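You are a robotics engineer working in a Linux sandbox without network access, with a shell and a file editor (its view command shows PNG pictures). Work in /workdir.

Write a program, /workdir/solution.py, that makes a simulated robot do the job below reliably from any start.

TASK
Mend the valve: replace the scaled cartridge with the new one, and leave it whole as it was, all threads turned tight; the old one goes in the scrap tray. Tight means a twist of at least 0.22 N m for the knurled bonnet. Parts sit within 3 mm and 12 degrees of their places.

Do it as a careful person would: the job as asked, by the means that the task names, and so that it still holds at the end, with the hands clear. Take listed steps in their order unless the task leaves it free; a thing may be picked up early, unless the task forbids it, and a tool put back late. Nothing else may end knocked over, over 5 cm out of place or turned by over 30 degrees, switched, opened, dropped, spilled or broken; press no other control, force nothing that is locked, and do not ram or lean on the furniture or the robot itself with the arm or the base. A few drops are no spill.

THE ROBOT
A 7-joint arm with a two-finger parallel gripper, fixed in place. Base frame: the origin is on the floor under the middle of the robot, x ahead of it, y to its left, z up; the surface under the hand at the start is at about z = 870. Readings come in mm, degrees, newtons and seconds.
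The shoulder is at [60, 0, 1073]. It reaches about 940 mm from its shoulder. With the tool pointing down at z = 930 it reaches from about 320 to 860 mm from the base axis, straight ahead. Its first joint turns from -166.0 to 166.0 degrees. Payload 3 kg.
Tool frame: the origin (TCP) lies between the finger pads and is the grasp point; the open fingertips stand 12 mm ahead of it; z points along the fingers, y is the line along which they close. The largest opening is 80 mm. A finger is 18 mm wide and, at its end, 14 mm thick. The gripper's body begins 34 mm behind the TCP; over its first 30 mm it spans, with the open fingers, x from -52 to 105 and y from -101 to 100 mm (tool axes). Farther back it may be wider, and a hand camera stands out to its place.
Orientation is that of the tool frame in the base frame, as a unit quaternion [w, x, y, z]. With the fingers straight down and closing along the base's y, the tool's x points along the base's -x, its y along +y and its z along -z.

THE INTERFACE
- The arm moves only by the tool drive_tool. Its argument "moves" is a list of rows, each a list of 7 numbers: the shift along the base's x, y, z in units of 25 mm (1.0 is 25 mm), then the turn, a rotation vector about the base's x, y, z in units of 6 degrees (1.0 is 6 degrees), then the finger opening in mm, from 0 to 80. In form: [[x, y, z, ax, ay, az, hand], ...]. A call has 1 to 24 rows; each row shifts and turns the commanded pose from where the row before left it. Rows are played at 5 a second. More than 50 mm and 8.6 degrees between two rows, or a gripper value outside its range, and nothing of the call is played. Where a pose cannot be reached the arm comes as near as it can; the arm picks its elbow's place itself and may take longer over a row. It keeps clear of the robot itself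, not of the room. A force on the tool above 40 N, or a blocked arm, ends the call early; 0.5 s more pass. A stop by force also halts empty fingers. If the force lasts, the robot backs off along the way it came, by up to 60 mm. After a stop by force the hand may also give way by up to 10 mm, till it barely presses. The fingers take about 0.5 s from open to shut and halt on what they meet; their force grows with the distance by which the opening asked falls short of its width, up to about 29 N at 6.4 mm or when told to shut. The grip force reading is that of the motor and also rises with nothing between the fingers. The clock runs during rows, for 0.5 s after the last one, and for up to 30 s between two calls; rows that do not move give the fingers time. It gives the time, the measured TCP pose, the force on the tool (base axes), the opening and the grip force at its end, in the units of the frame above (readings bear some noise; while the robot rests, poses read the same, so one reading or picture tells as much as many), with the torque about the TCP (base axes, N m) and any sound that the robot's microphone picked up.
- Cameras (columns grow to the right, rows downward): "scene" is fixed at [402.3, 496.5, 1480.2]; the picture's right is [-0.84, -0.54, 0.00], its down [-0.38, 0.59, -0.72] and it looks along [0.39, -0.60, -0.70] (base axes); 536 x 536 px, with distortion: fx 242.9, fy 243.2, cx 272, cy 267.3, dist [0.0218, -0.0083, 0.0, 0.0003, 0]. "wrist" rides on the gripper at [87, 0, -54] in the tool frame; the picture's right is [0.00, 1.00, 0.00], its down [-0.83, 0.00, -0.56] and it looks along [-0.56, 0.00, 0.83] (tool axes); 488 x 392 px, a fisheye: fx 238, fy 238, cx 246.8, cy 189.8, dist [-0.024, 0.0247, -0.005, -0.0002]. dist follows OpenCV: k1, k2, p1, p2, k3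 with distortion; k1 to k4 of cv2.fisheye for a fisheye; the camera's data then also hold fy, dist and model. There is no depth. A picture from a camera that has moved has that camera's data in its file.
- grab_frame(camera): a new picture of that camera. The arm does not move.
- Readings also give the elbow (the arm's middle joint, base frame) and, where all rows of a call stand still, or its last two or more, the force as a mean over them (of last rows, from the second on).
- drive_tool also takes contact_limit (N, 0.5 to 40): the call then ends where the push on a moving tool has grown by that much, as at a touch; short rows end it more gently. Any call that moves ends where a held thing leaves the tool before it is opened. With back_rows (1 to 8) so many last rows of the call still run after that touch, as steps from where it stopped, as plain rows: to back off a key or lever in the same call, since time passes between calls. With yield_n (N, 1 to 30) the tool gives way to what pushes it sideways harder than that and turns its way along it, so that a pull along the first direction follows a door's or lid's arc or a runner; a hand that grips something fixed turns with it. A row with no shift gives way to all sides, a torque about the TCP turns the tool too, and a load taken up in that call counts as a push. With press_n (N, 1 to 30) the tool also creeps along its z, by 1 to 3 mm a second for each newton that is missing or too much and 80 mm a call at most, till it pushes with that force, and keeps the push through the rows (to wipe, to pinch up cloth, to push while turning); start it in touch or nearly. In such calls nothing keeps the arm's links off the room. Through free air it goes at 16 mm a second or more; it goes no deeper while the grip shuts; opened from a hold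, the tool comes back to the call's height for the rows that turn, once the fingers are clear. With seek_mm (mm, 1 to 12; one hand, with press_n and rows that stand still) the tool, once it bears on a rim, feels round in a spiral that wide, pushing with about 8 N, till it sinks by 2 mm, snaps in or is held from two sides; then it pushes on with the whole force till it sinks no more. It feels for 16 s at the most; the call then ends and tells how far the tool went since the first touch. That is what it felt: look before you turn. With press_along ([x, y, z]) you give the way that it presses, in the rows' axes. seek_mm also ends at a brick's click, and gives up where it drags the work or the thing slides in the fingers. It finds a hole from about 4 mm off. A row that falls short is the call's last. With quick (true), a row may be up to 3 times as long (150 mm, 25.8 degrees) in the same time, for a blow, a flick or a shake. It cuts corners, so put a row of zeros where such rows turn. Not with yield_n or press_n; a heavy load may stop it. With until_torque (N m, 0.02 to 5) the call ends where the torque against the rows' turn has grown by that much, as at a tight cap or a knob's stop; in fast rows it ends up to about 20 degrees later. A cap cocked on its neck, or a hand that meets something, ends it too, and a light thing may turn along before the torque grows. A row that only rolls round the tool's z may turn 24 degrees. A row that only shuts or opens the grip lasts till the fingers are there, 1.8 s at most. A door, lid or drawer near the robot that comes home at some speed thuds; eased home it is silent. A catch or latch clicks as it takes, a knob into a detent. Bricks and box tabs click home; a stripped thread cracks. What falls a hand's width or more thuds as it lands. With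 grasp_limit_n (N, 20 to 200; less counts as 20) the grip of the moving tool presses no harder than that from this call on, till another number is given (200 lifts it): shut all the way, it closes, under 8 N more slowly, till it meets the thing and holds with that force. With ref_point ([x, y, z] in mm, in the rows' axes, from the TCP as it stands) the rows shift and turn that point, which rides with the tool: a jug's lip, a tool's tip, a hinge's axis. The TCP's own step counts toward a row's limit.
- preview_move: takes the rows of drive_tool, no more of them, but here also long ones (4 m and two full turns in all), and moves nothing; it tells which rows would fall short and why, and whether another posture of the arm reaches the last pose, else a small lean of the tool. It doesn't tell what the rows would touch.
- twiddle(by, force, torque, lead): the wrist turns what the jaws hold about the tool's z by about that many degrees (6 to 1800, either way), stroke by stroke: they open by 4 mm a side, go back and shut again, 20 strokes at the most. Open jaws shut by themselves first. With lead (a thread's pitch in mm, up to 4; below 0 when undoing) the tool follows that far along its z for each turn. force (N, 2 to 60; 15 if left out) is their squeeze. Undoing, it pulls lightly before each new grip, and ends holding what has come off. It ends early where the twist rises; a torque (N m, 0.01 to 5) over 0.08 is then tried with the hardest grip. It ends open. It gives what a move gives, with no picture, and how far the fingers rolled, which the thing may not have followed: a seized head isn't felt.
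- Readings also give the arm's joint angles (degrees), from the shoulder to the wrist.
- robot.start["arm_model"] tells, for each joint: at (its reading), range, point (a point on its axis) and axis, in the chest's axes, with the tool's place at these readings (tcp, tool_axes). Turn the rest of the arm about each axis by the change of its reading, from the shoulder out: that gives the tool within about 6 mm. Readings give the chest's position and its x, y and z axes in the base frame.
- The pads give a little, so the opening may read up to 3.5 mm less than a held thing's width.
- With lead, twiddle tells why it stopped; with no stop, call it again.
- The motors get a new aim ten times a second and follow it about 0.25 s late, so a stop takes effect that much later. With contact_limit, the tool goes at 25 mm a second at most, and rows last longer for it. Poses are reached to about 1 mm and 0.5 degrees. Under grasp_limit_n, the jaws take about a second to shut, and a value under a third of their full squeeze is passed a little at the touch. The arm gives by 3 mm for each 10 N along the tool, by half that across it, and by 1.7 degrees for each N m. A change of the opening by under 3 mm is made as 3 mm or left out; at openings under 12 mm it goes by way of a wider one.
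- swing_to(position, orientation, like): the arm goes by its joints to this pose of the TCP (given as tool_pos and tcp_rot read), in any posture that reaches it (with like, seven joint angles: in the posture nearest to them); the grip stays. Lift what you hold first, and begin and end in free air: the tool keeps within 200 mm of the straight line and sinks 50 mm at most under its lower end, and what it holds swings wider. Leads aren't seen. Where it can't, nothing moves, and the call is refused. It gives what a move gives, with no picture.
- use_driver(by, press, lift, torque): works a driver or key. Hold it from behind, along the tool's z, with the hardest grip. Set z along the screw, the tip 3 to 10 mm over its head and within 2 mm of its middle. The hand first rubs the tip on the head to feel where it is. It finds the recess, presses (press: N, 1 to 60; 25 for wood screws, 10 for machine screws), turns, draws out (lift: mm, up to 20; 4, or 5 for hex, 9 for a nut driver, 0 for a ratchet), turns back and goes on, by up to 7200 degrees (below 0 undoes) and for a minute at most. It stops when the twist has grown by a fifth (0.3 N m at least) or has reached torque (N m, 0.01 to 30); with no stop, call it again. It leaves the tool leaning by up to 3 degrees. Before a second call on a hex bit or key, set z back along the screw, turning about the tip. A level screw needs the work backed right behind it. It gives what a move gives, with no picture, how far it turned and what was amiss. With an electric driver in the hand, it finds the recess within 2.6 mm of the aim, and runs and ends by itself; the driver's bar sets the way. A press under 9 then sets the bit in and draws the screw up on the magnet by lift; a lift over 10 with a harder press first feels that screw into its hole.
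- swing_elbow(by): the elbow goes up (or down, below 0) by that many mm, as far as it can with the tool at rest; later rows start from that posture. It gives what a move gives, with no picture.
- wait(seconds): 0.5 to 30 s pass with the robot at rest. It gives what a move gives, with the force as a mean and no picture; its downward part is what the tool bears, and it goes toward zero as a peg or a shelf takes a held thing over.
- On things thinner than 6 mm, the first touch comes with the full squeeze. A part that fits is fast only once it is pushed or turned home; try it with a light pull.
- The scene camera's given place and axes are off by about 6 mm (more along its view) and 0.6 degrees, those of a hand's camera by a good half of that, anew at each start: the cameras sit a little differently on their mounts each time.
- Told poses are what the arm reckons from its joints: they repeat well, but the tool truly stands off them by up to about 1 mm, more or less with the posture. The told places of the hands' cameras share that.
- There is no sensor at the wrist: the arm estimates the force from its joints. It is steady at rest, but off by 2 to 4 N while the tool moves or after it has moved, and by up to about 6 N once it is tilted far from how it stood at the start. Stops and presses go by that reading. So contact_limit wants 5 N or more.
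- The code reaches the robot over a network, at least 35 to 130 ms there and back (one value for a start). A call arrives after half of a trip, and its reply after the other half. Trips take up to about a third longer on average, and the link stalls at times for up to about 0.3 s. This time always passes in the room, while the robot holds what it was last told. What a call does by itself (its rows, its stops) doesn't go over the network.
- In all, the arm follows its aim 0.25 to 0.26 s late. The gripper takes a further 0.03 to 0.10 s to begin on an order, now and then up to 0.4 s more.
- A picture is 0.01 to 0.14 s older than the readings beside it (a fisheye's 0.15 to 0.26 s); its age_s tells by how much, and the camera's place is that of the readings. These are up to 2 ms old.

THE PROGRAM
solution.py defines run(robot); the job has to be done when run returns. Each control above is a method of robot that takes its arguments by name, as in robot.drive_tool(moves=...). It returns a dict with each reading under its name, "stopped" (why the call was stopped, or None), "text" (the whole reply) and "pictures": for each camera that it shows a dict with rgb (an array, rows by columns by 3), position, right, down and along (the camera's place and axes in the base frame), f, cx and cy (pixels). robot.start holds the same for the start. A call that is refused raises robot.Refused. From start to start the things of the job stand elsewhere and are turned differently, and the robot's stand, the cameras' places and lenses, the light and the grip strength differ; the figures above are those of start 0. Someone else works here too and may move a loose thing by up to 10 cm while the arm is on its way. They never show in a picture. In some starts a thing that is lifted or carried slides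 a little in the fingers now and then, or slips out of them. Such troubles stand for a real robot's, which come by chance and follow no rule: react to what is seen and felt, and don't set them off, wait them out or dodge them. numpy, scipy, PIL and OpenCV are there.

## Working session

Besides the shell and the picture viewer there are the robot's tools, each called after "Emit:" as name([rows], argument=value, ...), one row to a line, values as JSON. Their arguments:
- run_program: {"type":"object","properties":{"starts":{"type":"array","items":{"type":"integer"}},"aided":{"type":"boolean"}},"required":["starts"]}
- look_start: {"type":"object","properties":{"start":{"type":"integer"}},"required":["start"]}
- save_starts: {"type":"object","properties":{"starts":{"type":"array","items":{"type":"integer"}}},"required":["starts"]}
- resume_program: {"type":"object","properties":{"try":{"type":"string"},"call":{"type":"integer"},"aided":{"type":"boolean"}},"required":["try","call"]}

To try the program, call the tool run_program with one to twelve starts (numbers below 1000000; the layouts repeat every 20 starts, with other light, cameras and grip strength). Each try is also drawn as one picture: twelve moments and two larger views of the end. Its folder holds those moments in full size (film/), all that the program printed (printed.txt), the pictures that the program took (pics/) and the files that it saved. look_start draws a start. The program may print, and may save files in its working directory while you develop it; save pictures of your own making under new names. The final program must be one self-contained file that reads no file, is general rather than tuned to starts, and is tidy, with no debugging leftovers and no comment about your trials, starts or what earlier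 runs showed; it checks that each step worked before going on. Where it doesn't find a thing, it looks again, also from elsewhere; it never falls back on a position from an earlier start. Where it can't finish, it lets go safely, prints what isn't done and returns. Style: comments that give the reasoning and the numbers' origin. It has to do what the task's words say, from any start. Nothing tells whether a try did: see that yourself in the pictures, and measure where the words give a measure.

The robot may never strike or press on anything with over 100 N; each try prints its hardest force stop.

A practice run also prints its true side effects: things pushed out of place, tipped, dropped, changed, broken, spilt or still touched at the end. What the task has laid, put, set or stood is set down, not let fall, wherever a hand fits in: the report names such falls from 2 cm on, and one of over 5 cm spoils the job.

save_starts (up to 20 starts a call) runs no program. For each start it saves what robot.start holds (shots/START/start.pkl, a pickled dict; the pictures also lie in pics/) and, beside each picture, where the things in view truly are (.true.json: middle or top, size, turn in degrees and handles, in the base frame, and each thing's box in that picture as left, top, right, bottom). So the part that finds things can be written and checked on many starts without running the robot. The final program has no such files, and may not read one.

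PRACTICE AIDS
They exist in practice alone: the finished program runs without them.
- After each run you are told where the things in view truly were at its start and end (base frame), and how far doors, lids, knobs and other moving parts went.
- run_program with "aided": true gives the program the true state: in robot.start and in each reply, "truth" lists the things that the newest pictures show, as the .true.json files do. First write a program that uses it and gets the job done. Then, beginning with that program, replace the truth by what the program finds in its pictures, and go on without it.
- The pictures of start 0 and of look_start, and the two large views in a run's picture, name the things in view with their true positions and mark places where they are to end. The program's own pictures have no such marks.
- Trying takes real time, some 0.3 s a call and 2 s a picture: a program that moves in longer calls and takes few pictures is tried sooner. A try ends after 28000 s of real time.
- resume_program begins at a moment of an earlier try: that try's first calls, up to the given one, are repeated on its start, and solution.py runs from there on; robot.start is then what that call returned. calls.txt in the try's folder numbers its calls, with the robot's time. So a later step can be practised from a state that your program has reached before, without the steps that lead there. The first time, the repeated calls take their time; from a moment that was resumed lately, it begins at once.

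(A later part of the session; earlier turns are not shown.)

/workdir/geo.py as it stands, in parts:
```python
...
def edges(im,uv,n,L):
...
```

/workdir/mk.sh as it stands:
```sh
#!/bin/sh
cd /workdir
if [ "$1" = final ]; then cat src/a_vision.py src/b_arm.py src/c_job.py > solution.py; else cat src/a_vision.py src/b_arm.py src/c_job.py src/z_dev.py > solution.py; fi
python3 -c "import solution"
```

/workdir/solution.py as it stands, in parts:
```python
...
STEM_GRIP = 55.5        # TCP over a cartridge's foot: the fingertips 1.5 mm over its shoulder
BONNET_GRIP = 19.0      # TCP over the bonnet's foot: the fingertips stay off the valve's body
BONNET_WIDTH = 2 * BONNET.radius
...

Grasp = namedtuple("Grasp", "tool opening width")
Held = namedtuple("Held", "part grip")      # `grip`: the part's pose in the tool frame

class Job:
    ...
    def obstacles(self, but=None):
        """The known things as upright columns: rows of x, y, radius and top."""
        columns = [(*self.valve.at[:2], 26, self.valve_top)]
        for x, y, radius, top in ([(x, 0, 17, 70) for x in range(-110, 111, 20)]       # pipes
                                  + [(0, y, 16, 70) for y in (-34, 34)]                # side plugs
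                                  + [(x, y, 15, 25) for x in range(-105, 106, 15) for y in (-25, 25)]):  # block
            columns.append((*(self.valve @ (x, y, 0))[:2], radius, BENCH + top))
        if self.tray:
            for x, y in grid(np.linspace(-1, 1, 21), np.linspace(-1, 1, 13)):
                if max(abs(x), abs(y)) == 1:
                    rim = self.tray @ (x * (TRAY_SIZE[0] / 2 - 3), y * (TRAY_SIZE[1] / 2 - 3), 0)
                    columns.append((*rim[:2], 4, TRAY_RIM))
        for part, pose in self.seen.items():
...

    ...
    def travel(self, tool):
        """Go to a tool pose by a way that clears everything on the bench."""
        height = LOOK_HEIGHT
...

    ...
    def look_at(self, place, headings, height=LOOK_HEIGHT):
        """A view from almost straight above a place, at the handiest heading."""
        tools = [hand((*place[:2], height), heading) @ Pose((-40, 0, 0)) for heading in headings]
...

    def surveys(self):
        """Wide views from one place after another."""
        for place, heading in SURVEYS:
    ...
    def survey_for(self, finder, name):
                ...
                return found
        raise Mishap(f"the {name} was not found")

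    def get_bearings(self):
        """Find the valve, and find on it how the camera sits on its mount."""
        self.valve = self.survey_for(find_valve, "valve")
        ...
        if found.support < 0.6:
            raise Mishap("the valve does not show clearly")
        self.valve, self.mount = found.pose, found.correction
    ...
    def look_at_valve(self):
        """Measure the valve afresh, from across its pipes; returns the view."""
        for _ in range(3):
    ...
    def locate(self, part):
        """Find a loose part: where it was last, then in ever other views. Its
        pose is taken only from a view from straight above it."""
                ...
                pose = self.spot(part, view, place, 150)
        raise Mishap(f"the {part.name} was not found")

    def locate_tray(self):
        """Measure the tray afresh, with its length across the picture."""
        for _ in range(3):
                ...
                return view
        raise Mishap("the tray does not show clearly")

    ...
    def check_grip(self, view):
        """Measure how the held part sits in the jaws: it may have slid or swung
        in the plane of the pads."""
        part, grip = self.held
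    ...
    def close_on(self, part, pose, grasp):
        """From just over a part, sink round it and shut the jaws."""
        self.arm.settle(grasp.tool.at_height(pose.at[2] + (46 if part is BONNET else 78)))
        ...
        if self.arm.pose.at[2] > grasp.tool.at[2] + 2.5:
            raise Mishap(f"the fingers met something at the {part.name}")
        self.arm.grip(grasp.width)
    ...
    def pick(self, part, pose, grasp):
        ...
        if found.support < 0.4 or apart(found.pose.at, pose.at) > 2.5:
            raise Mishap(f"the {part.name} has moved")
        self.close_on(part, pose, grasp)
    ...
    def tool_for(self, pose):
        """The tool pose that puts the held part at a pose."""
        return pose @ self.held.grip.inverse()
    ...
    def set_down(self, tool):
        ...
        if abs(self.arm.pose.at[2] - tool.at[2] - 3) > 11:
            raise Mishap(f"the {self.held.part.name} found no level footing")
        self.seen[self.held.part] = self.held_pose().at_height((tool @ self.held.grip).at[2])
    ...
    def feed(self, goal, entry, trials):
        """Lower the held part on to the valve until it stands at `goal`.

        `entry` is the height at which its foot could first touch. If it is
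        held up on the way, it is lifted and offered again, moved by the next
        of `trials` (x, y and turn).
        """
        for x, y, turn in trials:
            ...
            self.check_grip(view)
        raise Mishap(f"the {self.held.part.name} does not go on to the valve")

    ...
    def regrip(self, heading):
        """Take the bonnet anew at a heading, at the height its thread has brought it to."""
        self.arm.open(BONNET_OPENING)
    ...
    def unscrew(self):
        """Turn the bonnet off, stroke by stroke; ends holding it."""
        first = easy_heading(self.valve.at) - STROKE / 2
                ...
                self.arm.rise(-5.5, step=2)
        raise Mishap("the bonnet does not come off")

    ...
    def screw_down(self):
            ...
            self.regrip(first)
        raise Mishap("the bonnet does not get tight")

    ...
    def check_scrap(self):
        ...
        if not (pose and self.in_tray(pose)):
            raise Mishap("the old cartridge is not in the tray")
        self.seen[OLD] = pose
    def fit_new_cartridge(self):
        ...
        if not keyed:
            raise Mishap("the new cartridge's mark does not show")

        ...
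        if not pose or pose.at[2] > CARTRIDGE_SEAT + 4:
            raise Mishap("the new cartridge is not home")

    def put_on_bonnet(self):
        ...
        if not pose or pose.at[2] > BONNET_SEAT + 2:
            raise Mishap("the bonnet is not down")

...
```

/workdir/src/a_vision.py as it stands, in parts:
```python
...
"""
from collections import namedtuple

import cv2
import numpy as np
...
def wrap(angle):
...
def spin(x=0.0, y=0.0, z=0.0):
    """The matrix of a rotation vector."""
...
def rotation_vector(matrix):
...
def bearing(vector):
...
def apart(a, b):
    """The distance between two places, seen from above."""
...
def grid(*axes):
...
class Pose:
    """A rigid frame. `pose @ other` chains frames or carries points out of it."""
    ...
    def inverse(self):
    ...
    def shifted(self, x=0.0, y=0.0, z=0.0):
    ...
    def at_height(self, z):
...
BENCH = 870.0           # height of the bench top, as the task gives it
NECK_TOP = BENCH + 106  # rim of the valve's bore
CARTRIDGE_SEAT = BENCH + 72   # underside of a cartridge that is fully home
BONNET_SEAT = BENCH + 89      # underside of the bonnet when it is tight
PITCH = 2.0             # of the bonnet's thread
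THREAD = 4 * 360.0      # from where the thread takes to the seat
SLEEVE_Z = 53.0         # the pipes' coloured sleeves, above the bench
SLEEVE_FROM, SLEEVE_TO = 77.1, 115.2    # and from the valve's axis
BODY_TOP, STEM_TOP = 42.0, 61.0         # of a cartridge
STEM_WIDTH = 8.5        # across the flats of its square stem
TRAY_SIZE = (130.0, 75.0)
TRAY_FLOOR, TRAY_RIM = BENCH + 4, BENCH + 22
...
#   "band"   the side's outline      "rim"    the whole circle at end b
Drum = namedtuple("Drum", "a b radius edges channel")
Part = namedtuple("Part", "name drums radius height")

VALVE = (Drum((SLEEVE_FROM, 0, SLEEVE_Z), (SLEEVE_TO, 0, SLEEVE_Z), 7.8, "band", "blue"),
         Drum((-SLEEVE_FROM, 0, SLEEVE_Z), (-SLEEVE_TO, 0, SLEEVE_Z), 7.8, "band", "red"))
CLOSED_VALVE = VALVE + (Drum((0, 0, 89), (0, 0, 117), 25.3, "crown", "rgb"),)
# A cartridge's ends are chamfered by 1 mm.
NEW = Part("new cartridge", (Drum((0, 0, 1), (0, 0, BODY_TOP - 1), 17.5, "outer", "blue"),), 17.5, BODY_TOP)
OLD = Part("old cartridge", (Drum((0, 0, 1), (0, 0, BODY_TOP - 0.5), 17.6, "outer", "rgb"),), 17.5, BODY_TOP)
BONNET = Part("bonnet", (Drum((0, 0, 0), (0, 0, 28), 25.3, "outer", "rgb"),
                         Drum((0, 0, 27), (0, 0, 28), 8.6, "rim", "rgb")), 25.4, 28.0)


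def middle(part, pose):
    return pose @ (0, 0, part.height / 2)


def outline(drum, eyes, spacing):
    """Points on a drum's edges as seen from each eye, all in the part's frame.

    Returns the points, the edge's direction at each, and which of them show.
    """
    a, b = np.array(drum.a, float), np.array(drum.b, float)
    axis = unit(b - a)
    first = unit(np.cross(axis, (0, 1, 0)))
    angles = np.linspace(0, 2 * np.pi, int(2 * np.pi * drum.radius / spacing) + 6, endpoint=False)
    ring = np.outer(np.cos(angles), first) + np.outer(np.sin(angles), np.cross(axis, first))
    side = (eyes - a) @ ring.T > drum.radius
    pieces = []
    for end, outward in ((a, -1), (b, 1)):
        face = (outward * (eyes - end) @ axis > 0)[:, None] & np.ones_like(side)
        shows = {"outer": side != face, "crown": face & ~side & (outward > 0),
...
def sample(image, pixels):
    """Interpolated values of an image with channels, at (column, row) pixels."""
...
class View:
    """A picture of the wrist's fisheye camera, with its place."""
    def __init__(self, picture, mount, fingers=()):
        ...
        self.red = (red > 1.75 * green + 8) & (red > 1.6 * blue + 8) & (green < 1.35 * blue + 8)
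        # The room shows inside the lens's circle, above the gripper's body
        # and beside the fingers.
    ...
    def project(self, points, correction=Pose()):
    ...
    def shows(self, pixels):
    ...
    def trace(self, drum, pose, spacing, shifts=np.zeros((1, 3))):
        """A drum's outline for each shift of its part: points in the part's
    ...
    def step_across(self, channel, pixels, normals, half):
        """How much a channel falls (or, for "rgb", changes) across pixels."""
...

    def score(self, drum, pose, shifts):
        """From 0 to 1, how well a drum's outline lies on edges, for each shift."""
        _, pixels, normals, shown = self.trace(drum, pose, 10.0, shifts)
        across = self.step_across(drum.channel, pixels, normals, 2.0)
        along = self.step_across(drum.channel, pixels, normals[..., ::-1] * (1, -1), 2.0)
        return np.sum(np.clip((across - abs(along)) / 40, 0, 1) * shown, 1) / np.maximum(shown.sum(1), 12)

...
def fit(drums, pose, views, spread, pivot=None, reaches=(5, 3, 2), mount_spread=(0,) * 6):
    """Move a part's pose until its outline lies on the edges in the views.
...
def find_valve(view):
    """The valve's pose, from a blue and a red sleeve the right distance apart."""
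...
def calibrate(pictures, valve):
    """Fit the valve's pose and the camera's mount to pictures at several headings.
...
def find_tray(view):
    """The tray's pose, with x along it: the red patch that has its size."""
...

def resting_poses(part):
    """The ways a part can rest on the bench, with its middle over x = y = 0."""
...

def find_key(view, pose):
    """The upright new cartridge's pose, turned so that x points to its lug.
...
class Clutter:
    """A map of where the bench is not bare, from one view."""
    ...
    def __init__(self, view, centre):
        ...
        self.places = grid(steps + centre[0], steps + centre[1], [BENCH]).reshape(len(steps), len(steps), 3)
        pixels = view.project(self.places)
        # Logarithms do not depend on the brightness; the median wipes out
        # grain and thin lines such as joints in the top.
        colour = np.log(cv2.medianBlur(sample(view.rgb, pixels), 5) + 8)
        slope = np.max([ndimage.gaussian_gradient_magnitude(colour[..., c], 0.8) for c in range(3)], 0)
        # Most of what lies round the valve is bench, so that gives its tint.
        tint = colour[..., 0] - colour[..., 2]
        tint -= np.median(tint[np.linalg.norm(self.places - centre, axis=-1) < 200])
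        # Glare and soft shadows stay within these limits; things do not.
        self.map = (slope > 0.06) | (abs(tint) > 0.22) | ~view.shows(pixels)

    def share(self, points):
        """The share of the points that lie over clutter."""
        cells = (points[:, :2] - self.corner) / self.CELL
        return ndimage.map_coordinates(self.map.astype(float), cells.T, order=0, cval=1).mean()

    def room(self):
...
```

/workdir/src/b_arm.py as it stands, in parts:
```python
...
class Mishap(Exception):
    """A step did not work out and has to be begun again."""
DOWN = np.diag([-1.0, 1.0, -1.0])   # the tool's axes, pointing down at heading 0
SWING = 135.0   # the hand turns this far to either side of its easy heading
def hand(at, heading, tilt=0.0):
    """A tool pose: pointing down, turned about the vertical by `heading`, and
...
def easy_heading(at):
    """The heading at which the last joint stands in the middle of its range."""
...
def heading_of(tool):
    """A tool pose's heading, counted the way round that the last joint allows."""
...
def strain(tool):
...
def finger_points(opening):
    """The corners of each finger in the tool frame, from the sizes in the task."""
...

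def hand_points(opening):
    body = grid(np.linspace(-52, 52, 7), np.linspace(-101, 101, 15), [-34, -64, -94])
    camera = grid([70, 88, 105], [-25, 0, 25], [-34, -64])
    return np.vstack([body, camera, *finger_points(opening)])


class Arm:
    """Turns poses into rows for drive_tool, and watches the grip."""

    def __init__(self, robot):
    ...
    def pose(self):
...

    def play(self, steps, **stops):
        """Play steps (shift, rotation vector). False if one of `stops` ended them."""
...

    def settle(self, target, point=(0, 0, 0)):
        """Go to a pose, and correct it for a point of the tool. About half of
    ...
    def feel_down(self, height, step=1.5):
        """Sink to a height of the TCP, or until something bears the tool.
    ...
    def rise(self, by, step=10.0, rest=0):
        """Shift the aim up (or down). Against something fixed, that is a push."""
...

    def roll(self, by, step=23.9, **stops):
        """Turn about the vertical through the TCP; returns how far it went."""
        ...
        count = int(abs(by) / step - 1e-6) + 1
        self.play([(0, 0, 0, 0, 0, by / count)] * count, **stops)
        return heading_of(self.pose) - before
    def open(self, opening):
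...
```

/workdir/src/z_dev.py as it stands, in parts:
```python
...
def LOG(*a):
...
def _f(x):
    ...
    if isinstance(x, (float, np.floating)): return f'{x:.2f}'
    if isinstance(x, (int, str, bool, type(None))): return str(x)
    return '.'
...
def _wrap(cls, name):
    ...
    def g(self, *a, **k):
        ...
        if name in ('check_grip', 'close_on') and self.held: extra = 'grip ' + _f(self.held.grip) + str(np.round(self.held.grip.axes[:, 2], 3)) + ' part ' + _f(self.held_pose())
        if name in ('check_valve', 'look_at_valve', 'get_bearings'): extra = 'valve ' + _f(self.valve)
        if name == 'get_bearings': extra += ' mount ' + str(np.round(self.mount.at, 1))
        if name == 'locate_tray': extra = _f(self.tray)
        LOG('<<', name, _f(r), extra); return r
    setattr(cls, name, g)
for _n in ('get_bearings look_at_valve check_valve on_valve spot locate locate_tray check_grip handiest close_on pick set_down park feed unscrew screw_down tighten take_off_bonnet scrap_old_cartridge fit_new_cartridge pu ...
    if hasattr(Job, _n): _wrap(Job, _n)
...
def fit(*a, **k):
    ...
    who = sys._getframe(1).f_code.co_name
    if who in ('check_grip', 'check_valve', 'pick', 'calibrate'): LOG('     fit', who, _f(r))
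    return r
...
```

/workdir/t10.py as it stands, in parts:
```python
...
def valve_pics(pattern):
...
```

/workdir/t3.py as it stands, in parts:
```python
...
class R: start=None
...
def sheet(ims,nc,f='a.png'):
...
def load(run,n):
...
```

View /workdir/a.png

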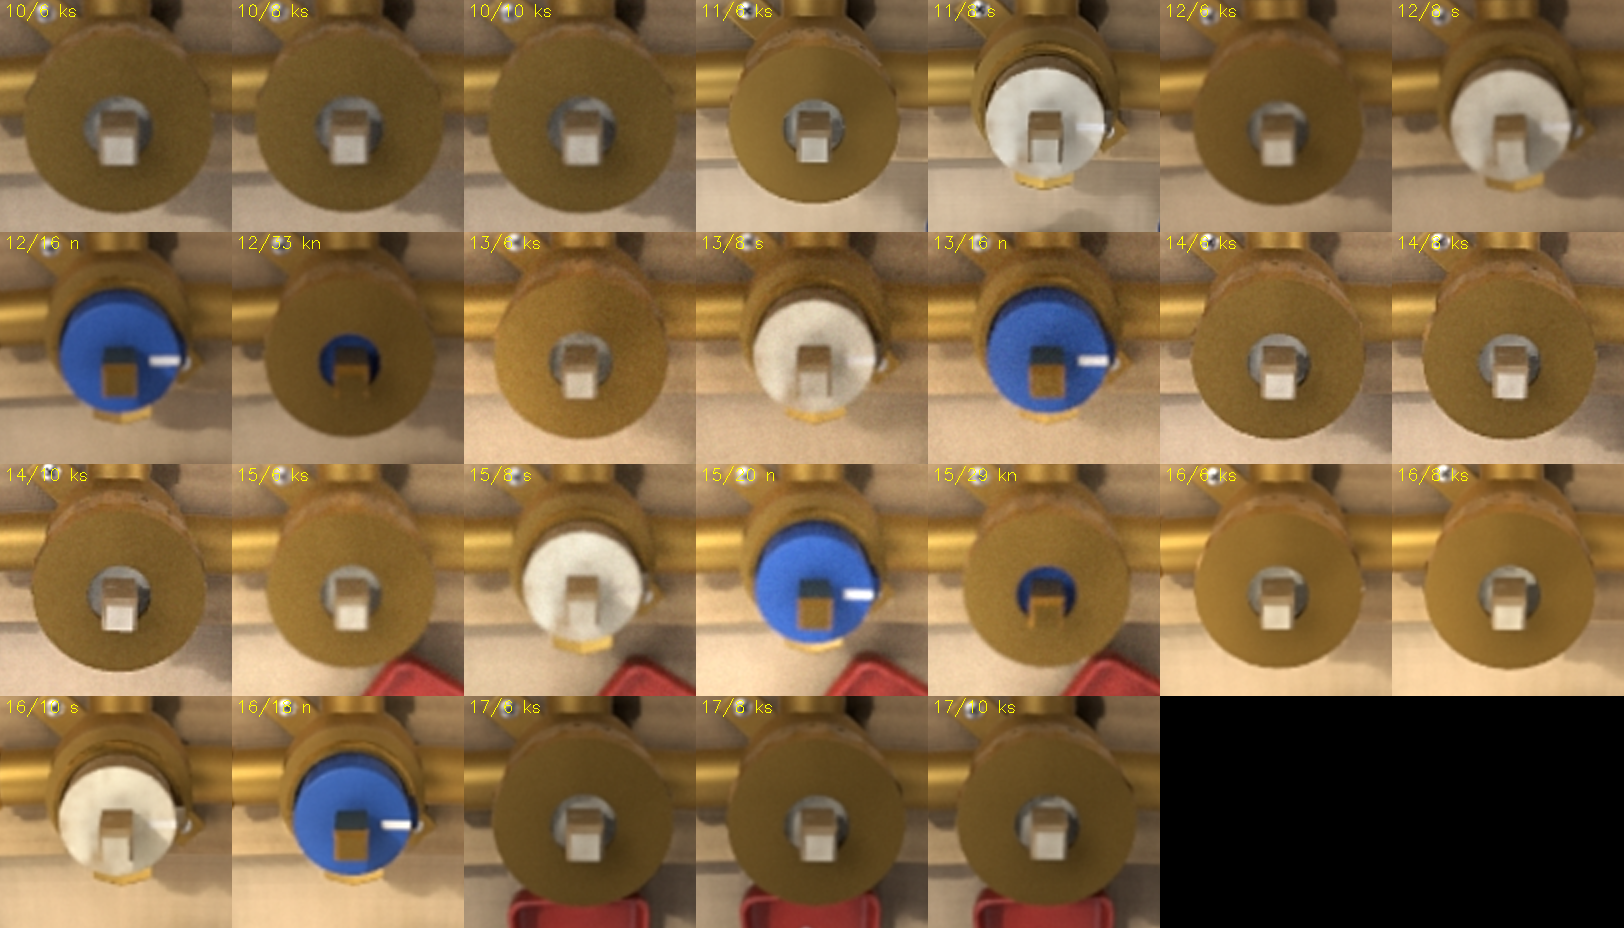

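```bash
cd /workdir && cat > t11.py <<'EOF'
from t10 import *
for name,d,v,st in valve_pics('015_*'):
    valve=find_valve(v)
    out=''
    for part,lo,hi in ((BONNET,959,981),(OLD,942,978),(NEW,942,978)):
        drums=[part.drums[0]._replace(edges='crown',channel='rgb'),*part.drums[1:]]
        fits=[fit(drums,valve.at_height(z),[v],(.7,.7,3,0,0,0),reaches=(3,2)) for z in np.arange(lo,hi,4)]
        f=max(fits,key=lambda f:f.support)
        out+=f' | {part.name[0]} {f.support:.2f} z{f.pose.at[2]:.1f} d{apart(f.pose.at,valve.at):.1f}'
    face=valve.at_height(984)@[(13*np.cos(a),13*np.sin(a),0) for a in np.arange(0,6.2,.2)]
    print(name[9:],''.join(s[0] for s in st),out,np.median(sample(v.rgb,v.project(face)),0).round())
EOF
python3 t11.py
```

```text
10/6 ks  | b 0.68 z958.4 d0.6 | o 0.32 z959.0 d0.1 | n 0.27 z959.7 d0.2 [97. 75. 35.]
10/8 ks  | b 0.52 z957.9 d0.3 | o 0.27 z959.3 d0.1 | n 0.33 z959.8 d0.1 [95. 73. 35.]
10/10 ks  | b 0.58 z958.3 d0.4 | o 0.29 z959.4 d0.2 | n 0.25 z959.8 d0.2 [98. 76. 35.]
11/6 ks  | b 0.78 z957.4 d0.3 | o 0.38 z957.6 d0.3 | n 0.31 z959.2 d0.1 [114.  87.  41.]
11/8 s  | b 0.24 z973.1 d0.3 | o 0.92 z941.2 d0.1 | n 0.86 z942.1 d0.1 [196. 189. 175.]
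12/6 ks  | b 0.50 z957.4 d0.1 | o 0.31 z958.4 d0.0 | n 0.35 z959.9 d0.3 [99. 74. 33.]
12/8 s  | b 0.20 z981.1 d0.4 | o 0.81 z942.2 d0.2 | n 0.85 z943.4 d0.3 [192. 178. 157.]
12/16 n  | b 0.14 z980.1 d0.2 | o 0.88 z942.0 d0.3 | n 0.85 z942.9 d0.3 [ 50.  82. 150.]
12/33 kn  | b 0.66 z957.9 d0.0 | o 0.31 z958.8 d0.0 | n 0.35 z959.2 d0.1 [95. 70. 29.]
13/6 ks  | b 0.76 z957.8 d0.4 | o 0.32 z957.2 d0.3 | n 0.39 z959.0 d0.1 [137. 104.  45.]
13/8 s  | b 0.24 z968.8 d0.4 | o 0.90 z941.7 d0.1 | n 0.79 z942.4 d0.2 [212. 194. 166.]
13/16 n  | b 0.20 z974.6 d0.3 | o 0.81 z942.0 d0.2 | n 0.96 z942.8 d0.2 [ 63.  96. 165.]
14/6 ks  | b 0.73 z957.7 d0.2 | o 0.33 z958.5 d0.0 | n 0.34 z959.4 d0.1 [120.  90.  43.]
14/8 ks  | b 0.74 z958.2 d0.2 | o 0.35 z958.5 d0.1 | n 0.33 z959.1 d0.1 [119.  90.  42.]
14/10 ks  | b 0.71 z958.6 d0.2 | o 0.43 z958.9 d0.1 | n 0.44 z959.4 d0.1 [126.  94.  45.]
15/6 ks  | b 0.58 z958.2 d0.4 | o 0.28 z957.2 d0.3 | n 0.25 z974.7 d0.1 [140. 106.  48.]
15/8 s  | b 0.28 z967.0 d0.3 | o 0.77 z941.8 d0.3 | n 0.83 z942.6 d0.4 [229. 218. 195.]
15/20 n  | b 0.22 z975.5 d0.6 | o 0.77 z943.4 d0.4 | n 0.88 z943.7 d0.2 [ 75. 116. 200.]
15/29 kn  | b 0.65 z957.6 d0.2 | o 0.36 z957.4 d0.3 | n 0.39 z957.9 d0.4 [141. 105.  46.]
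16/6 ks  | b 0.77 z957.1 d0.3 | o 0.40 z957.2 d0.3 | n 0.40 z958.5 d0.0 [135.  99.  44.]
16/8 ks  | b 0.67 z957.9 d0.3 | o 0.38 z957.3 d0.3 | n 0.31 z958.7 d0.1 [134. 100.  44.]
16/10 s  | b 0.17 z978.8 d0.4 | o 0.80 z941.4 d0.1 | n 0.84 z942.2 d0.1 [233. 216. 183.]
16/18 n  | b 0.13 z979.4 d0.2 | o 0.88 z941.9 d0.4 | n 0.88 z942.7 d0.4 [ 67. 102. 174.]
17/6 ks  | b 0.51 z958.7 d0.5 | o 0.23 z962.7 d0.1 | n 0.21 z963.4 d0.2 [88. 65. 28.]
17/8 ks  | b 0.55 z958.7 d0.5 | o 0.21 z964.7 d0.2 | n 0.22 z959.7 d0.2 [89. 69. 30.]
17/10 ks  | b 0.53 z958.6 d0.4 | o 0.19 z959.6 d0.2 | n 0.19 z960.1 d0.2 [92. 69. 30.]
```

```bash
cd /workdir && python3 - <<'EOF'
import pickle,glob
from t5 import *
d=pickle.load(open(sorted(glob.glob('runs/015_start11/[0-9][0-9].pkl'))[-1],'rb'))
for k,x in d['truth'].items():
    if 'cartridge' in k or 'bonnet' in k: print(x)
EOF
ls runs/012_start1 runs/012_start5 runs/012_start7 | tr '\n' ' '; tail -5 runs/015_start11/log.txt | cut -c1-200; grep -n "preview" *.py | head
```

```text
{'name': 'new cartridge', 'centre': [418.0, 328.0, 900.0], 'size': [35.0, 38.0, 61.0], 'yaw': 47.0, 'tilt': 0, 'foot_top_z': [870.0, 931.0]}
{'name': 'knurled bonnet', 'centre': [505.0, 366.0, 884.0], 'size': [51.0, 51.0, 28.0], 'yaw': -105.0, 'tilt': 0, 'foot_top_z': [870.0, 898.0]}
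{'name': 'scaled cartridge', 'centre': [504.0, 226.0, 972.0], 'size': [35.0, 38.0, 61.0], 'yaw': -90.0, 'tilt': 0, 'foot_top_z': [942.0, 1003.0]}
runs/012_start1: 01_s0.pkl 02_s1.pkl 03_cal0.pkl 04_cal90.pkl 05_cal180.pkl 06_pre.pkl 07_bheld.pkl 08_open.pkl 09_oheld.pkl 10_tray.pkl 11_scrapped.pkl 12_n0.pkl 13_n1.pkl 14_nheld.pkl 15_nin.pkl 16_bpark.pkl 17_lost.pkl 18_after.pkl calls.txt film film.png log.txt pics printed.txt solution.py  runs/012_start5: 01_s0.pkl 02_s1.pkl 03_cal0.pkl 04_cal90.pkl 05_cal180.pkl 06_pre.pkl 07_bheld.pkl 08_open.pkl 09_oheld.pkl 10_tray.pkl 11_scrapped.pkl 12_n0.pkl 13_n1.pkl 14_nheld.pkl 15_nin.pkl 16_bpark.pkl 17_bheld2.pkl 18_seated.pkl 19_end.pkl calls.txt film film.png log.txt pics printed.txt solution.py  runs/012_start7: 01_s0.pkl 02_s1.pkl 03_cal0.pkl 04_cal90.pkl 05_cal180.pkl 06_pre.pkl 07_bheld.pkl 08_open.pkl 09_oheld.pkl 10_tray.pkl 11_scrapped.pkl 12_n0.pkl 13_n1.pkl 14_nheld.pkl 15_nin.pkl 16_bpark.pkl 17_lost.pkl 18_after.pkl calls.txt film film.png log.txt pics printed.txt solution.py #79 t137.6 12r  [477.3, 379.6, 1041.2] h36.0 l0.1 F [0.8, 0.8, 0.8] Mz -0.03 w 0.0 K[505,366,884]-105/0 S[440,294,888]128/90 N[407,324,900]27/0 V[506,226,920]-90 stopped in row 7: the held thing left 
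!! locate_tray the part slipped out of the fingers
!! scrap_old_cartridge the part slipped out of the fingers
>> recover
>> park
```

```bash
cd /workdir && cp -r src src_v1 && cat src/a_vision.py src/b_arm.py > solution.py && cat >> solution.py <<'EOF'

def run(robot):
    arm = Arm(robot)
    import time
    def rows_to(target):
        start = arm.pose
        ends = np.array([[heading_of(p), *rotation_vector(hand(p.at, heading_of(p)).axes.T @ p.axes)] for p in (start, target)])
        count = 12
        axes = [spin(z=heading) @ DOWN @ spin(*lean) for heading, *lean in np.linspace(*ends, count + 1)]
        return [[float(v) for v in (*(target.at - start.at) / count / 25, *rotation_vector(b @ a.T) / 6, 80)] for a, b in zip(axes, axes[1:])]
    t=time.time()
    r = robot.preview_move(moves=rows_to(hand((600, 100, 900), 90, 42)))
    print(time.time()-t, {k: v for k, v in r.items() if k != 'pictures'})
    r = robot.preview_move(moves=rows_to(hand((800, 200, 900), 10, 42)))
    print({k: v for k, v in r.items() if k != 'pictures'})
    print(robot.start['arm_model'])
EOF
```

```text
(no output)
```

Emit:
run_program(starts=[1])

```text
start 1: the program ran to its end; ended at 0 s after 2 calls; force stops 0; side effects: none; picture: runs/019_start1/film.png
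truly, at the start (base frame, mm): new cartridge middle [628.0, 366.0, 900.0], turned -61.0 degrees; knurled bonnet middle [605.0, 175.0, 973.0], turned -90.0 degrees; scaled cartridge middle [604.0, 175.0, 972.0], turned -90.0 degrees; tray top [504.0, 424.0, 874.0], turned -82.0 degrees; stone sample middle [520.0, 20.0, 878.0], turned -96.0 degrees; stone sample middle [521.0, -112.0, 878.0], turned -90.0 degrees; shower valve middle [605.0, 175.0, 920.0], turned -90.0 degrees; flood light head middle [758.0, -144.0, 1023.0], turned to 0.0 degrees (shut 0.0, open 60.0)
truly, at the end (base frame, mm): new cartridge middle [628.0, 366.0, 900.0], turned -61.0 degrees; knurled bonnet middle [605.0, 175.0, 973.0], turned -90.0 degrees; scaled cartridge middle [604.0, 175.0, 972.0], turned -90.0 degrees; tray top [504.0, 424.0, 874.0], turned -82.0 degrees; stone sample middle [520.0, 20.0, 878.0], turned -96.0 degrees; stone sample middle [521.0, -112.0, 878.0], turned -90.0 degrees; shower valve middle [605.0, 175.0, 920.0], turned -90.0 degrees; flood light head middle [758.0, -144.0, 1023.0], turned to 0.0 degrees (shut 0.0, open 60.0)
truly, parts that move: flood light head turns from 0 (shut) to 60 (open) degrees: 0 at the start, 0 to 0 on the way, 0 at the end
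0.10464859008789062 {'stopped': None, 'text': 'every row is in reach', 'every row is in reach': ''}
{'stopped': None, 'text': 'would fall short: row 10, 11, 12 (row 10: the arm is stretched; short by 25.0 mm and 2.0 degrees; no clear posture reaches the last pose from here)', 'would fall short': 'row 10, 11, 12 (row 10: the arm is stretched; short by 25.0 mm and 2.0 degrees; no clear posture reaches the last pose from here)'}
{'at': [-0.01, -41.17, -1.02, 131.67, -0.67, 89.41, -0.84], 'range': [[-164.0, 164.0], [-99.0, 99.0], [-164.0, 164.0], [6.0, 174.0], [-164.0, 164.0], [-33.0, 179.0], [-209.0, 119.0]], 'point': [[60.0, 0.0, 0.0], [60.0, 0.0, 0.0], [-148.0, 0.0, 237.9], [-85.9, -1.4, 292.2], [298.7, -7.6, 371.3], [298.7, -7.6, 371.3], [386.9, -8.8, 264.4]], 'axis': [[0.0, 0.0, 1.0], [0.0002, 1.0, 0.0], [-0.6583, 0.0002, 0.7528], [0.0136, 0.9998, 0.0117], [0.9999, -0.0135, -0.0089], [0.0135, 0.9999, 0.0], [0.0015, 0.0, -1.0]], 'slides': [False, False, False, False, False, False, False], 'tcp': [387.0, -8.8, 164.4], 'tool_axes': [[-1.0, -0.0012, -0.0015], [-0.0012, 1.0, 0.0], [0.0015, 0.0, -1.0]]}
```

```bash
cd /workdir && python3 - <<'EOF'
import re
s=open('src/a_vision.py').read()

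# ---- parts
old=s[s.index('Drum = namedtuple("Drum"'):s.index('def outline(')]
new='''Drum = namedtuple("Drum", "a b radius edges channel")

VALVE = (Drum((SLEEVE_FROM, 0, SLEEVE_Z), (SLEEVE_TO, 0, SLEEVE_Z), 7.8, "band", "blue"),
         Drum((-SLEEVE_FROM, 0, SLEEVE_Z), (-SLEEVE_TO, 0, SLEEVE_Z), 7.8, "band", "red"))
CLOSED_VALVE = VALVE + (Drum((0, 0, 89), (0, 0, 117), 25.3, "crown", "rgb"),)

# `marks` tell a part's top from its underside. `height` is that of its body
# and `length` includes the stem; `hold` is where the jaws best take the body.
Part = namedtuple("Part", "name body marks radius height length hold")
STEM = (Drum((0, 0, BODY_TOP), (0, 0, STEM_TOP), 5.0, "outer", "rgb"),)
# A cartridge's ends are chamfered by 1 mm.
NEW = Part("new cartridge", Drum((0, 0, 1), (0, 0, BODY_TOP - 1), 17.5, "outer", "blue"),
           STEM, 17.5, BODY_TOP, STEM_TOP, 32.0)
OLD = NEW._replace(name="old cartridge", body=Drum((0, 0, 1), (0, 0, BODY_TOP - 0.5), 17.6, "outer", "rgb"))
BONNET = Part("bonnet", Drum((0, 0, 0), (0, 0, 28), 25.3, "outer", "rgb"),
              (Drum((0, 0, 27), (0, 0, 28), 8.6, "rim", "rgb"), Drum((0, 0, 1), (0, 0, 0), 21.5, "rim", "rgb")),
              25.4, 28.0, 28.0, 14.0)


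def middle(part, pose):
    return pose @ (0, 0, part.height / 2)


def hull(part, pose):
    """Points on a part's two rims and at its tip."""
    turns = np.radians(np.arange(0, 360, 20))
    rims = [(part.radius * np.cos(turn), part.radius * np.sin(turn), z) for turn in turns for z in (0, part.height)]
    return pose @ [*rims, (0, 0, part.length)]


'''
s=s.replace(old,new)
open('src/a_vision.py','w').write(s)

s=open('src/b_arm.py').read()
old=s[s.index('def hand_points('):s.index('class Arm:')]
new='''def hand_points(opening):
    """Points on the hand and the wrist in the tool frame."""
    body = grid(np.linspace(-52, 52, 7), np.linspace(-101, 101, 15), [-34, -64, -94])
    camera = grid([70, 88, 105], [-25, 0, 25], [-54, -85])
    wrist = [(55 * np.cos(turn), 55 * np.sin(turn), z) for turn in np.arange(0, 6.2, 0.52) for z in (-130, -170, -210)]
    return np.vstack([body, camera, wrist, *finger_points(opening)])


'''
s=s.replace(old,new)
old=s[s.index('    def play('):s.index('    def settle(')]
new='''    def rows(self, steps):
        """Steps (shift, rotation vector) in the units of drive_tool."""
        return [[float(v) for v in (*np.divide(step[:3], 25), *np.divide(step[3:], 6), self.opening)]
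                for step in steps]

    def play(self, steps, **stops):
        """Play steps. False if one of `stops` ended them."""
        for first in range(0, len(steps), 24):
            self.reading = self.robot.drive_tool(moves=self.rows(steps[first:first + 24]), **stops)
            if self.gripped and self.reading["grip_width"] < self.gripped - 4:
                self.gripped = None
                raise Mishap("the part slipped out of the fingers")
            if self.reading["stopped"]:
                if not stops:
                    raise Mishap(self.reading["stopped"])
                return False
        return True

    def way(self, target, step, turn):
        """Steps straight to a tool pose, of at most `step` mm and `turn` degrees."""
        start = self.pose
        ends = np.array([[heading_of(p), *rotation_vector(hand(p.at, heading_of(p)).axes.T @ p.axes)]
                         for p in (start, target)])
        count = int(max(np.linalg.norm(target.at - start.at) / step, np.linalg.norm(ends[1] - ends[0]) / turn)) + 1
        axes = [spin(z=heading) @ DOWN @ spin(*lean) for heading, *lean in np.linspace(*ends, count + 1)]
        return [(*(target.at - start.at) / count, *rotation_vector(b @ a.T)) for a, b in zip(axes, axes[1:])]

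    def reaches(self, target):
        return "would fall short" not in self.robot.preview_move(moves=self.rows(self.way(target, 90, 20)))

    def goto(self, target, step=45.0, **stops):
        # The arm lags its aim, and the pictures lag the arm: end on a still row.
        return self.play(self.way(target, step, 8) + [np.zeros(6)], **stops)

'''
s=s.replace(old,new)
open('src/b_arm.py','w').write(s)
EOF
python3 - <<'EOF'
import cv2,pickle,numpy as np
ims=[]
for f in ['012_start1/17_lost','012_start1/18_after','012_start7/17_lost','012_start7/18_after','012_start5/11_scrapped','012_start5/19_end']:
    d=pickle.load(open(f'/workdir/runs/{f}.pkl','rb')); ims.append(d['pic']['rgb'])
cv2.imwrite('/workdir/a.png',np.vstack([np.hstack(ims[:3]),np.hstack(ims[3:])])[...,::-1])
EOF
```

```text
(no output)
```

View /workdir/a.png

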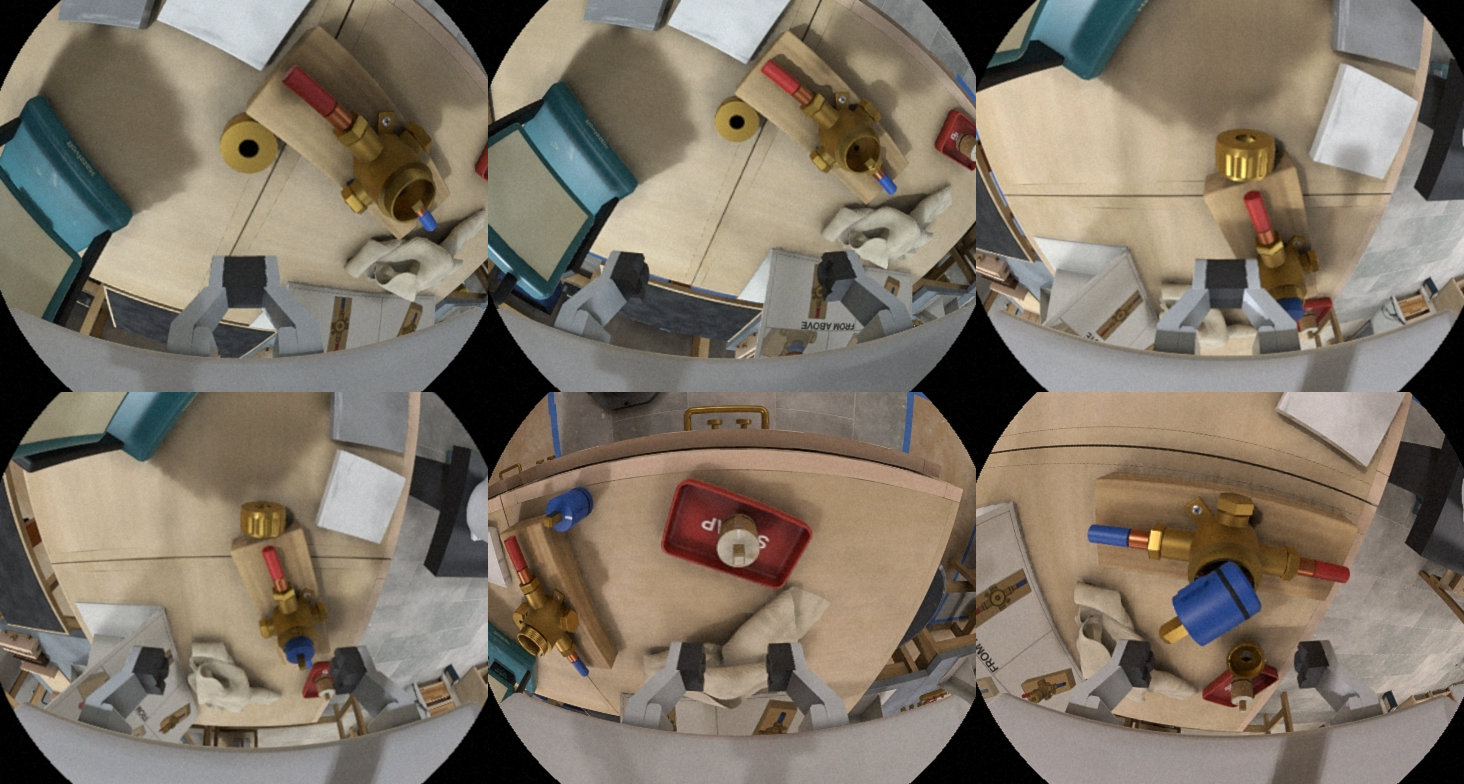

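```bash
cd /workdir && python3 - <<'EOF'
s=open('src/a_vision.py').read()

s=s.replace('''    def score(self, drum, pose, shifts):
        """From 0 to 1, how well a drum's outline lies on edges, for each shift."""
        _, pixels, normals, shown = self.trace(drum, pose, 10.0, shifts)
        across = self.step_across(drum.channel, pixels, normals, 2.0)
        along = self.step_across(drum.channel, pixels, normals[..., ::-1] * (1, -1), 2.0)
''','''    def score(self, drum, pose, shifts, reach=2.0):
        """From 0 to 1, how well a drum's outline lies within `reach` pixels of
        edges, for each shift."""
        _, pixels, normals, shown = self.trace(drum, pose, 10.0, shifts)
        across = self.step_across(drum.channel, pixels, normals, reach)
        along = self.step_across(drum.channel, pixels, normals[..., ::-1] * (1, -1), reach)
''')

old=s[s.index('def resting_poses('):s.index('def find_key(')]
new='''def cartridge_in(view, valve):
    """The cartridge whose top shows in the valve. None if there is only brass:
    the bonnet is on, or the bore is empty."""
    ring = [(13 * np.cos(turn), 13 * np.sin(turn), BODY_TOP) for turn in np.arange(0, 6.2, 0.2)]
    red, _, blue = np.median(sample(view.rgb, view.project(valve.at_height(CARTRIDGE_SEAT) @ ring)), 0)
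    # Blue over red is 0.35 for brass, 0.85 for the scale and 2.7 for the new plastic.
    return NEW if blue > 1.5 * red else OLD if blue > 0.6 * red else None


def height_on_valve(view, valve, part, seat):
    """How far above its seat a part stands in or on the valve, to 2 mm; None
    if it does not. Only the far edge of its top is sure to show."""
    drums = [part.body._replace(edges="crown", channel="rgb"), *(part.marks if part is BONNET else ())]
    fits = [fit(drums, valve.at_height(seat + z), [view], (0.7, 0.7, 3, 0, 0, 0), reaches=(3, 2))
            for z in range(0, 16, 4)]
    found = max(fits, key=lambda one: one.support)
    return found.pose.at[2] - seat if found.support > 0.4 else None


def coloured_like(view, part, places):
    """For each place, whether the picture has the part's colour round it."""
    mask = view.blue if part is NEW else view.brass if part is BONNET else ~(view.blue | view.red)
    pixels = view.project(places)
    share = cv2.blur(mask.astype(np.float32), (15, 15))
    return view.shows(pixels) & (sample(share[..., None], pixels)[..., 0] > 0.4)


def guesses(views, part, leans, middles, reach):
    """Rough poses of a part with its middle at one of some places, and with
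    one of some leans: the best first, and each at another place."""
    for view in views:
        middles = middles[coloured_like(view, part, middles)]
    if not len(middles):
        return
    # The body looks the same from both ends, so a lying part needs half a turn.
    poses = [Pose(axes=spin(z=yaw) @ spin(y=lean)) @ Pose((0, 0, -part.height / 2)) for lean in leans
             for yaw in ([0] if lean == 0 else range(0, 180, 20) if lean == 90 else range(0, 360, 30))]
    batches = np.array_split(middles, len(middles) // 4000 + 1)     # to bound the memory
    scores = np.array([np.concatenate([sum(view.score(part.body, pose, batch, reach) for view in views)
                                       for batch in batches]) for pose in poses])
    while scores.max() > 0:
        which, where = np.unravel_index(np.argmax(scores), scores.shape)
        yield poses[which].shifted(*middles[where])
        scores[:, np.linalg.norm(middles - middles[where], axis=1) < 12] = 0


def right_way_up(views, part, pose):
    """The pose or its reverse, whichever puts the part's marks on edges."""
    reverse = pose @ Pose((0, 0, part.height), spin(y=180))
    return max(pose, reverse, key=lambda one: sum(view.score(mark, one, np.zeros((1, 3)))[0]
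                                                  for view in views for mark in part.marks))


def disc(centre, radius, step, heights):
    """Places on a grid within a circle, at some heights over the bench."""
    steps = np.arange(-radius, radius + 1, step)
    places = grid(steps + centre[0], steps + centre[1], BENCH + np.array(heights))
    return places[apart(places.T, centre) <= radius]


def find_standing(view, part, place):
    """The pose of a part that stands upright near a place, from one view."""
    rough = guesses([view], part, [0], disc(place, 30, 3, [part.height / 2]), 2)
    fits = [fit([part.body], pose, [view], (4, 4, 1, 0, 0, 0)) for pose in islice(rough, 4)]
    best = max(fits, key=lambda found: found.support, default=None)
    # The tray's floor is 4 mm high; anything else would change the outline's size.
    if best and best.support > 0.65 and abs(best.pose.at[2] - BENCH) < 9:
        return right_way_up([view], part, best.pose)
    return None


def find_fallen(views, part, place):
    """The pose of a part that lies near a place in any way, on the bench or
    on something else, from views on all sides of it."""
    rough = guesses(views, part, [0, 30, 60, 90], disc(place, 42, 6, range(16, 135, 6)), 4)
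    fits = [fit([part.body], pose, views, (5, 5, 5, 20, 20, 0), pose @ Pose((0, 0, part.height / 2)), (8, 6, 4, 3, 2))
            for pose in islice(rough, 6)]
    best = max(fits, key=lambda found: found.support, default=None)
    return right_way_up(views, part, best.pose) if best and best.support > 0.45 else None


'''
s=s.replace(old,new)
s=s.replace("from collections import namedtuple\n","from collections import namedtuple\nfrom itertools import islice\n")
s=s.replace('''        # The room shows inside''','''        self.brass = (blue < 0.55 * red) & ~self.red
        # The room shows inside''')

old=s[s.index('        pixels = view.project(self.places)\n'):s.index('    def share(')]
new='''        pixels = view.project(self.places)
        # The tint does not depend on light and shade; the median wipes out
        # grain and thin lines such as joints in the top.
        colour = cv2.medianBlur(sample(view.rgb, pixels), 5) + 8
        tint = np.log(colour[..., 0] / colour[..., 2])
        # Most of what lies round the valve is bench, so that gives the bench's tint.
        tint -= np.median(tint[np.linalg.norm(self.places - centre, axis=-1) < 200])
        # Stone, cloth and paper are greyer than wood, but so is wood in glare.
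        self.map = (tint < np.where(colour[..., 0] > 255, -0.22, -0.10)) | (tint > 0.18) | ~view.shows(pixels)
        # The tray and the new cartridge are kept track of by themselves.
        tracked = cv2.dilate((view.blue | view.red).astype(np.float32), np.ones((7, 7)))
        self.map &= sample(tracked[..., None], pixels)[..., 0] < 0.5

'''
s=s.replace(old,new)
s=s.replace('''        return ndimage.map_coordinates(self.map.astype(float), cells.T, order=0, cval=1).mean()
''','''        return ndimage.map_coordinates(self.map, cells.T, order=0, cval=1)

    def mark(self, place, radius):
        self.map |= apart(self.places.T, place).T < radius
''').replace('''    def share(self, points):
        """The share of the points that lie over clutter."""''','''    def under(self, points):
        """Which of the points lie over clutter."""''')
open('src/a_vision.py','w').write(s)
EOF
cat > src/c_job.py <<'EOF'


# --------------------------------------------------------------------- job

LOOK_HEIGHT = BENCH + 190   # the fingertips clear even a cartridge stuck on the rim
# Tool places and headings from which the camera takes in the whole work area.
SURVEYS = (((520, 120), 0), ((500, 330), 20), ((500, -120), -10), ((560, 220), 90), ((440, 100), 0))
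SURVEY_HEIGHT = BENCH + 350
STEM_GRIP = 55.5        # TCP over a cartridge's foot: the fingertips 1.5 mm over its shoulder
BONNET_GRIP = 19.0      # TCP over the bonnet's foot: the fingertips stay off the valve's body
BONNET_WIDTH = 2 * BONNET.radius
BONNET_OPENING = 66.0
# Tilted further at a part on the bench, the camera or the wrist would touch it.
LEAST_TILT, MOST_TILT = -33, 42
# A part that is let go at this lean settles on the nearest face; it would
# take twice as much to make it tip the other way.
SETTLES = 16
STROKE = 215.0          # of the wrist, well inside its range
# The valve stands loose on the bench and spins at about 0.35 N m. Aiming the
# gripping hand this much lower presses it down with some 12 N, which holds it.
PRESS = 4.5
# 0.22 N m is asked for. The wrist reads the twist to about 0.1 N m.
TIGHT = 0.33
NUDGE = 2.0

Grasp = namedtuple("Grasp", "tool opening width")
Held = namedtuple("Held", "part grip")      # `grip`: the part's pose in the tool frame


def footings(grip):
    """The ways to put down a part held so: the hand's tilt, the lean at which
    the part comes to rest (0 or 90), and by how much it has yet to settle."""
    for tilt in range(LEAST_TILT + 3, MOST_TILT + 1, 2):
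        lean = (hand((0, 0, 0), 0, tilt) @ grip).lean
        for rest in (0, 90):
            if abs(lean - rest) <= SETTLES:
                yield tilt, rest, abs(lean - rest)


def stem_grasps(pose):
    """Ways to take an upright cartridge by the flats of its stem."""
    for tilt in (0, 10, -10, 18, -18, 26, -26):
        # Tilted, a corner of each fingertip dips by half the finger's width.
        dip = 9 * np.sin(np.radians(abs(tilt)))
        for turn in (0, 90, 180, 270):
            yield Grasp(hand(pose @ (0, 0, STEM_GRIP + dip), pose.yaw + turn, tilt), 30, STEM_WIDTH)


def body_grasps(part, pose):
    """Ways to take a part in any pose: across its body or, if it lies, by its ends."""
    along = bearing(pose.axes[:, 2])
    holds = [(heading, part.hold, 2 * part.radius) for heading in
             (range(0, 360, 15) if abs(pose.lean - 90) > 82 else (along, along + 180))]
    if abs(pose.lean - 90) < 10:
        holds += [(along + turn, part.length / 2, part.length) for turn in (90, 270)]
    for heading, height, width in holds:
        at = pose @ (0, 0, height)
        # The fingertips reach up to 15 mm below the TCP.
        at[2] = max(at[2], hull(part, pose)[:, 2].min() + 19)
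        for tilt in (0, 10, -10, 18, -18, 26, -26, LEAST_TILT):
            for play in (16, 9):
                yield Grasp(hand(at, heading, tilt), width + play, width)


class Job:
    def __init__(self, robot):
        self.robot = robot
        self.arm = Arm(robot)
        self.mount = Pose()     # where the camera truly sits, in its told frame
        self.valve = None
        self.valve_top = CARTRIDGE_SEAT + STEM_TOP
        self.tray = None
        self.clutter = None
        self.seen = {}          # part -> its last known pose off the valve
        self.held = None
        self.unscrewed = 0.0    # the bonnet's angle from its seat

    # ---- getting about

    def obstacles(self, but=None):
        """The known things as upright columns: rows of x, y, radius and top."""
        columns = [(*self.valve.at[:2], 26, self.valve_top)]
        for x, y, radius, top in ([(x, 0, 17, 70) for x in range(-110, 111, 20)]       # pipes
                                  + [(0, y, 16, 70) for y in (-34, 34)]                # side plugs
                                  + [(x, y, 15, 25) for x in range(-105, 106, 15) for y in (-25, 25)]):  # block
            columns.append((*(self.valve @ (x, y, 0))[:2], radius, BENCH + top))
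        if self.tray:
            for x, y in grid(np.linspace(-1, 1, 21), np.linspace(-1, 1, 13)):
                if max(abs(x), abs(y)) == 1:
                    rim = self.tray @ (x * (TRAY_SIZE[0] / 2 - 2), y * (TRAY_SIZE[1] / 2 - 2), 0)
                    columns.append((*rim[:2], 3, TRAY_RIM))
        for part, pose in self.seen.items():
            if part is not but:
                columns.append((*middle(part, pose)[:2], part.radius + 10 * (pose.lean > 45),
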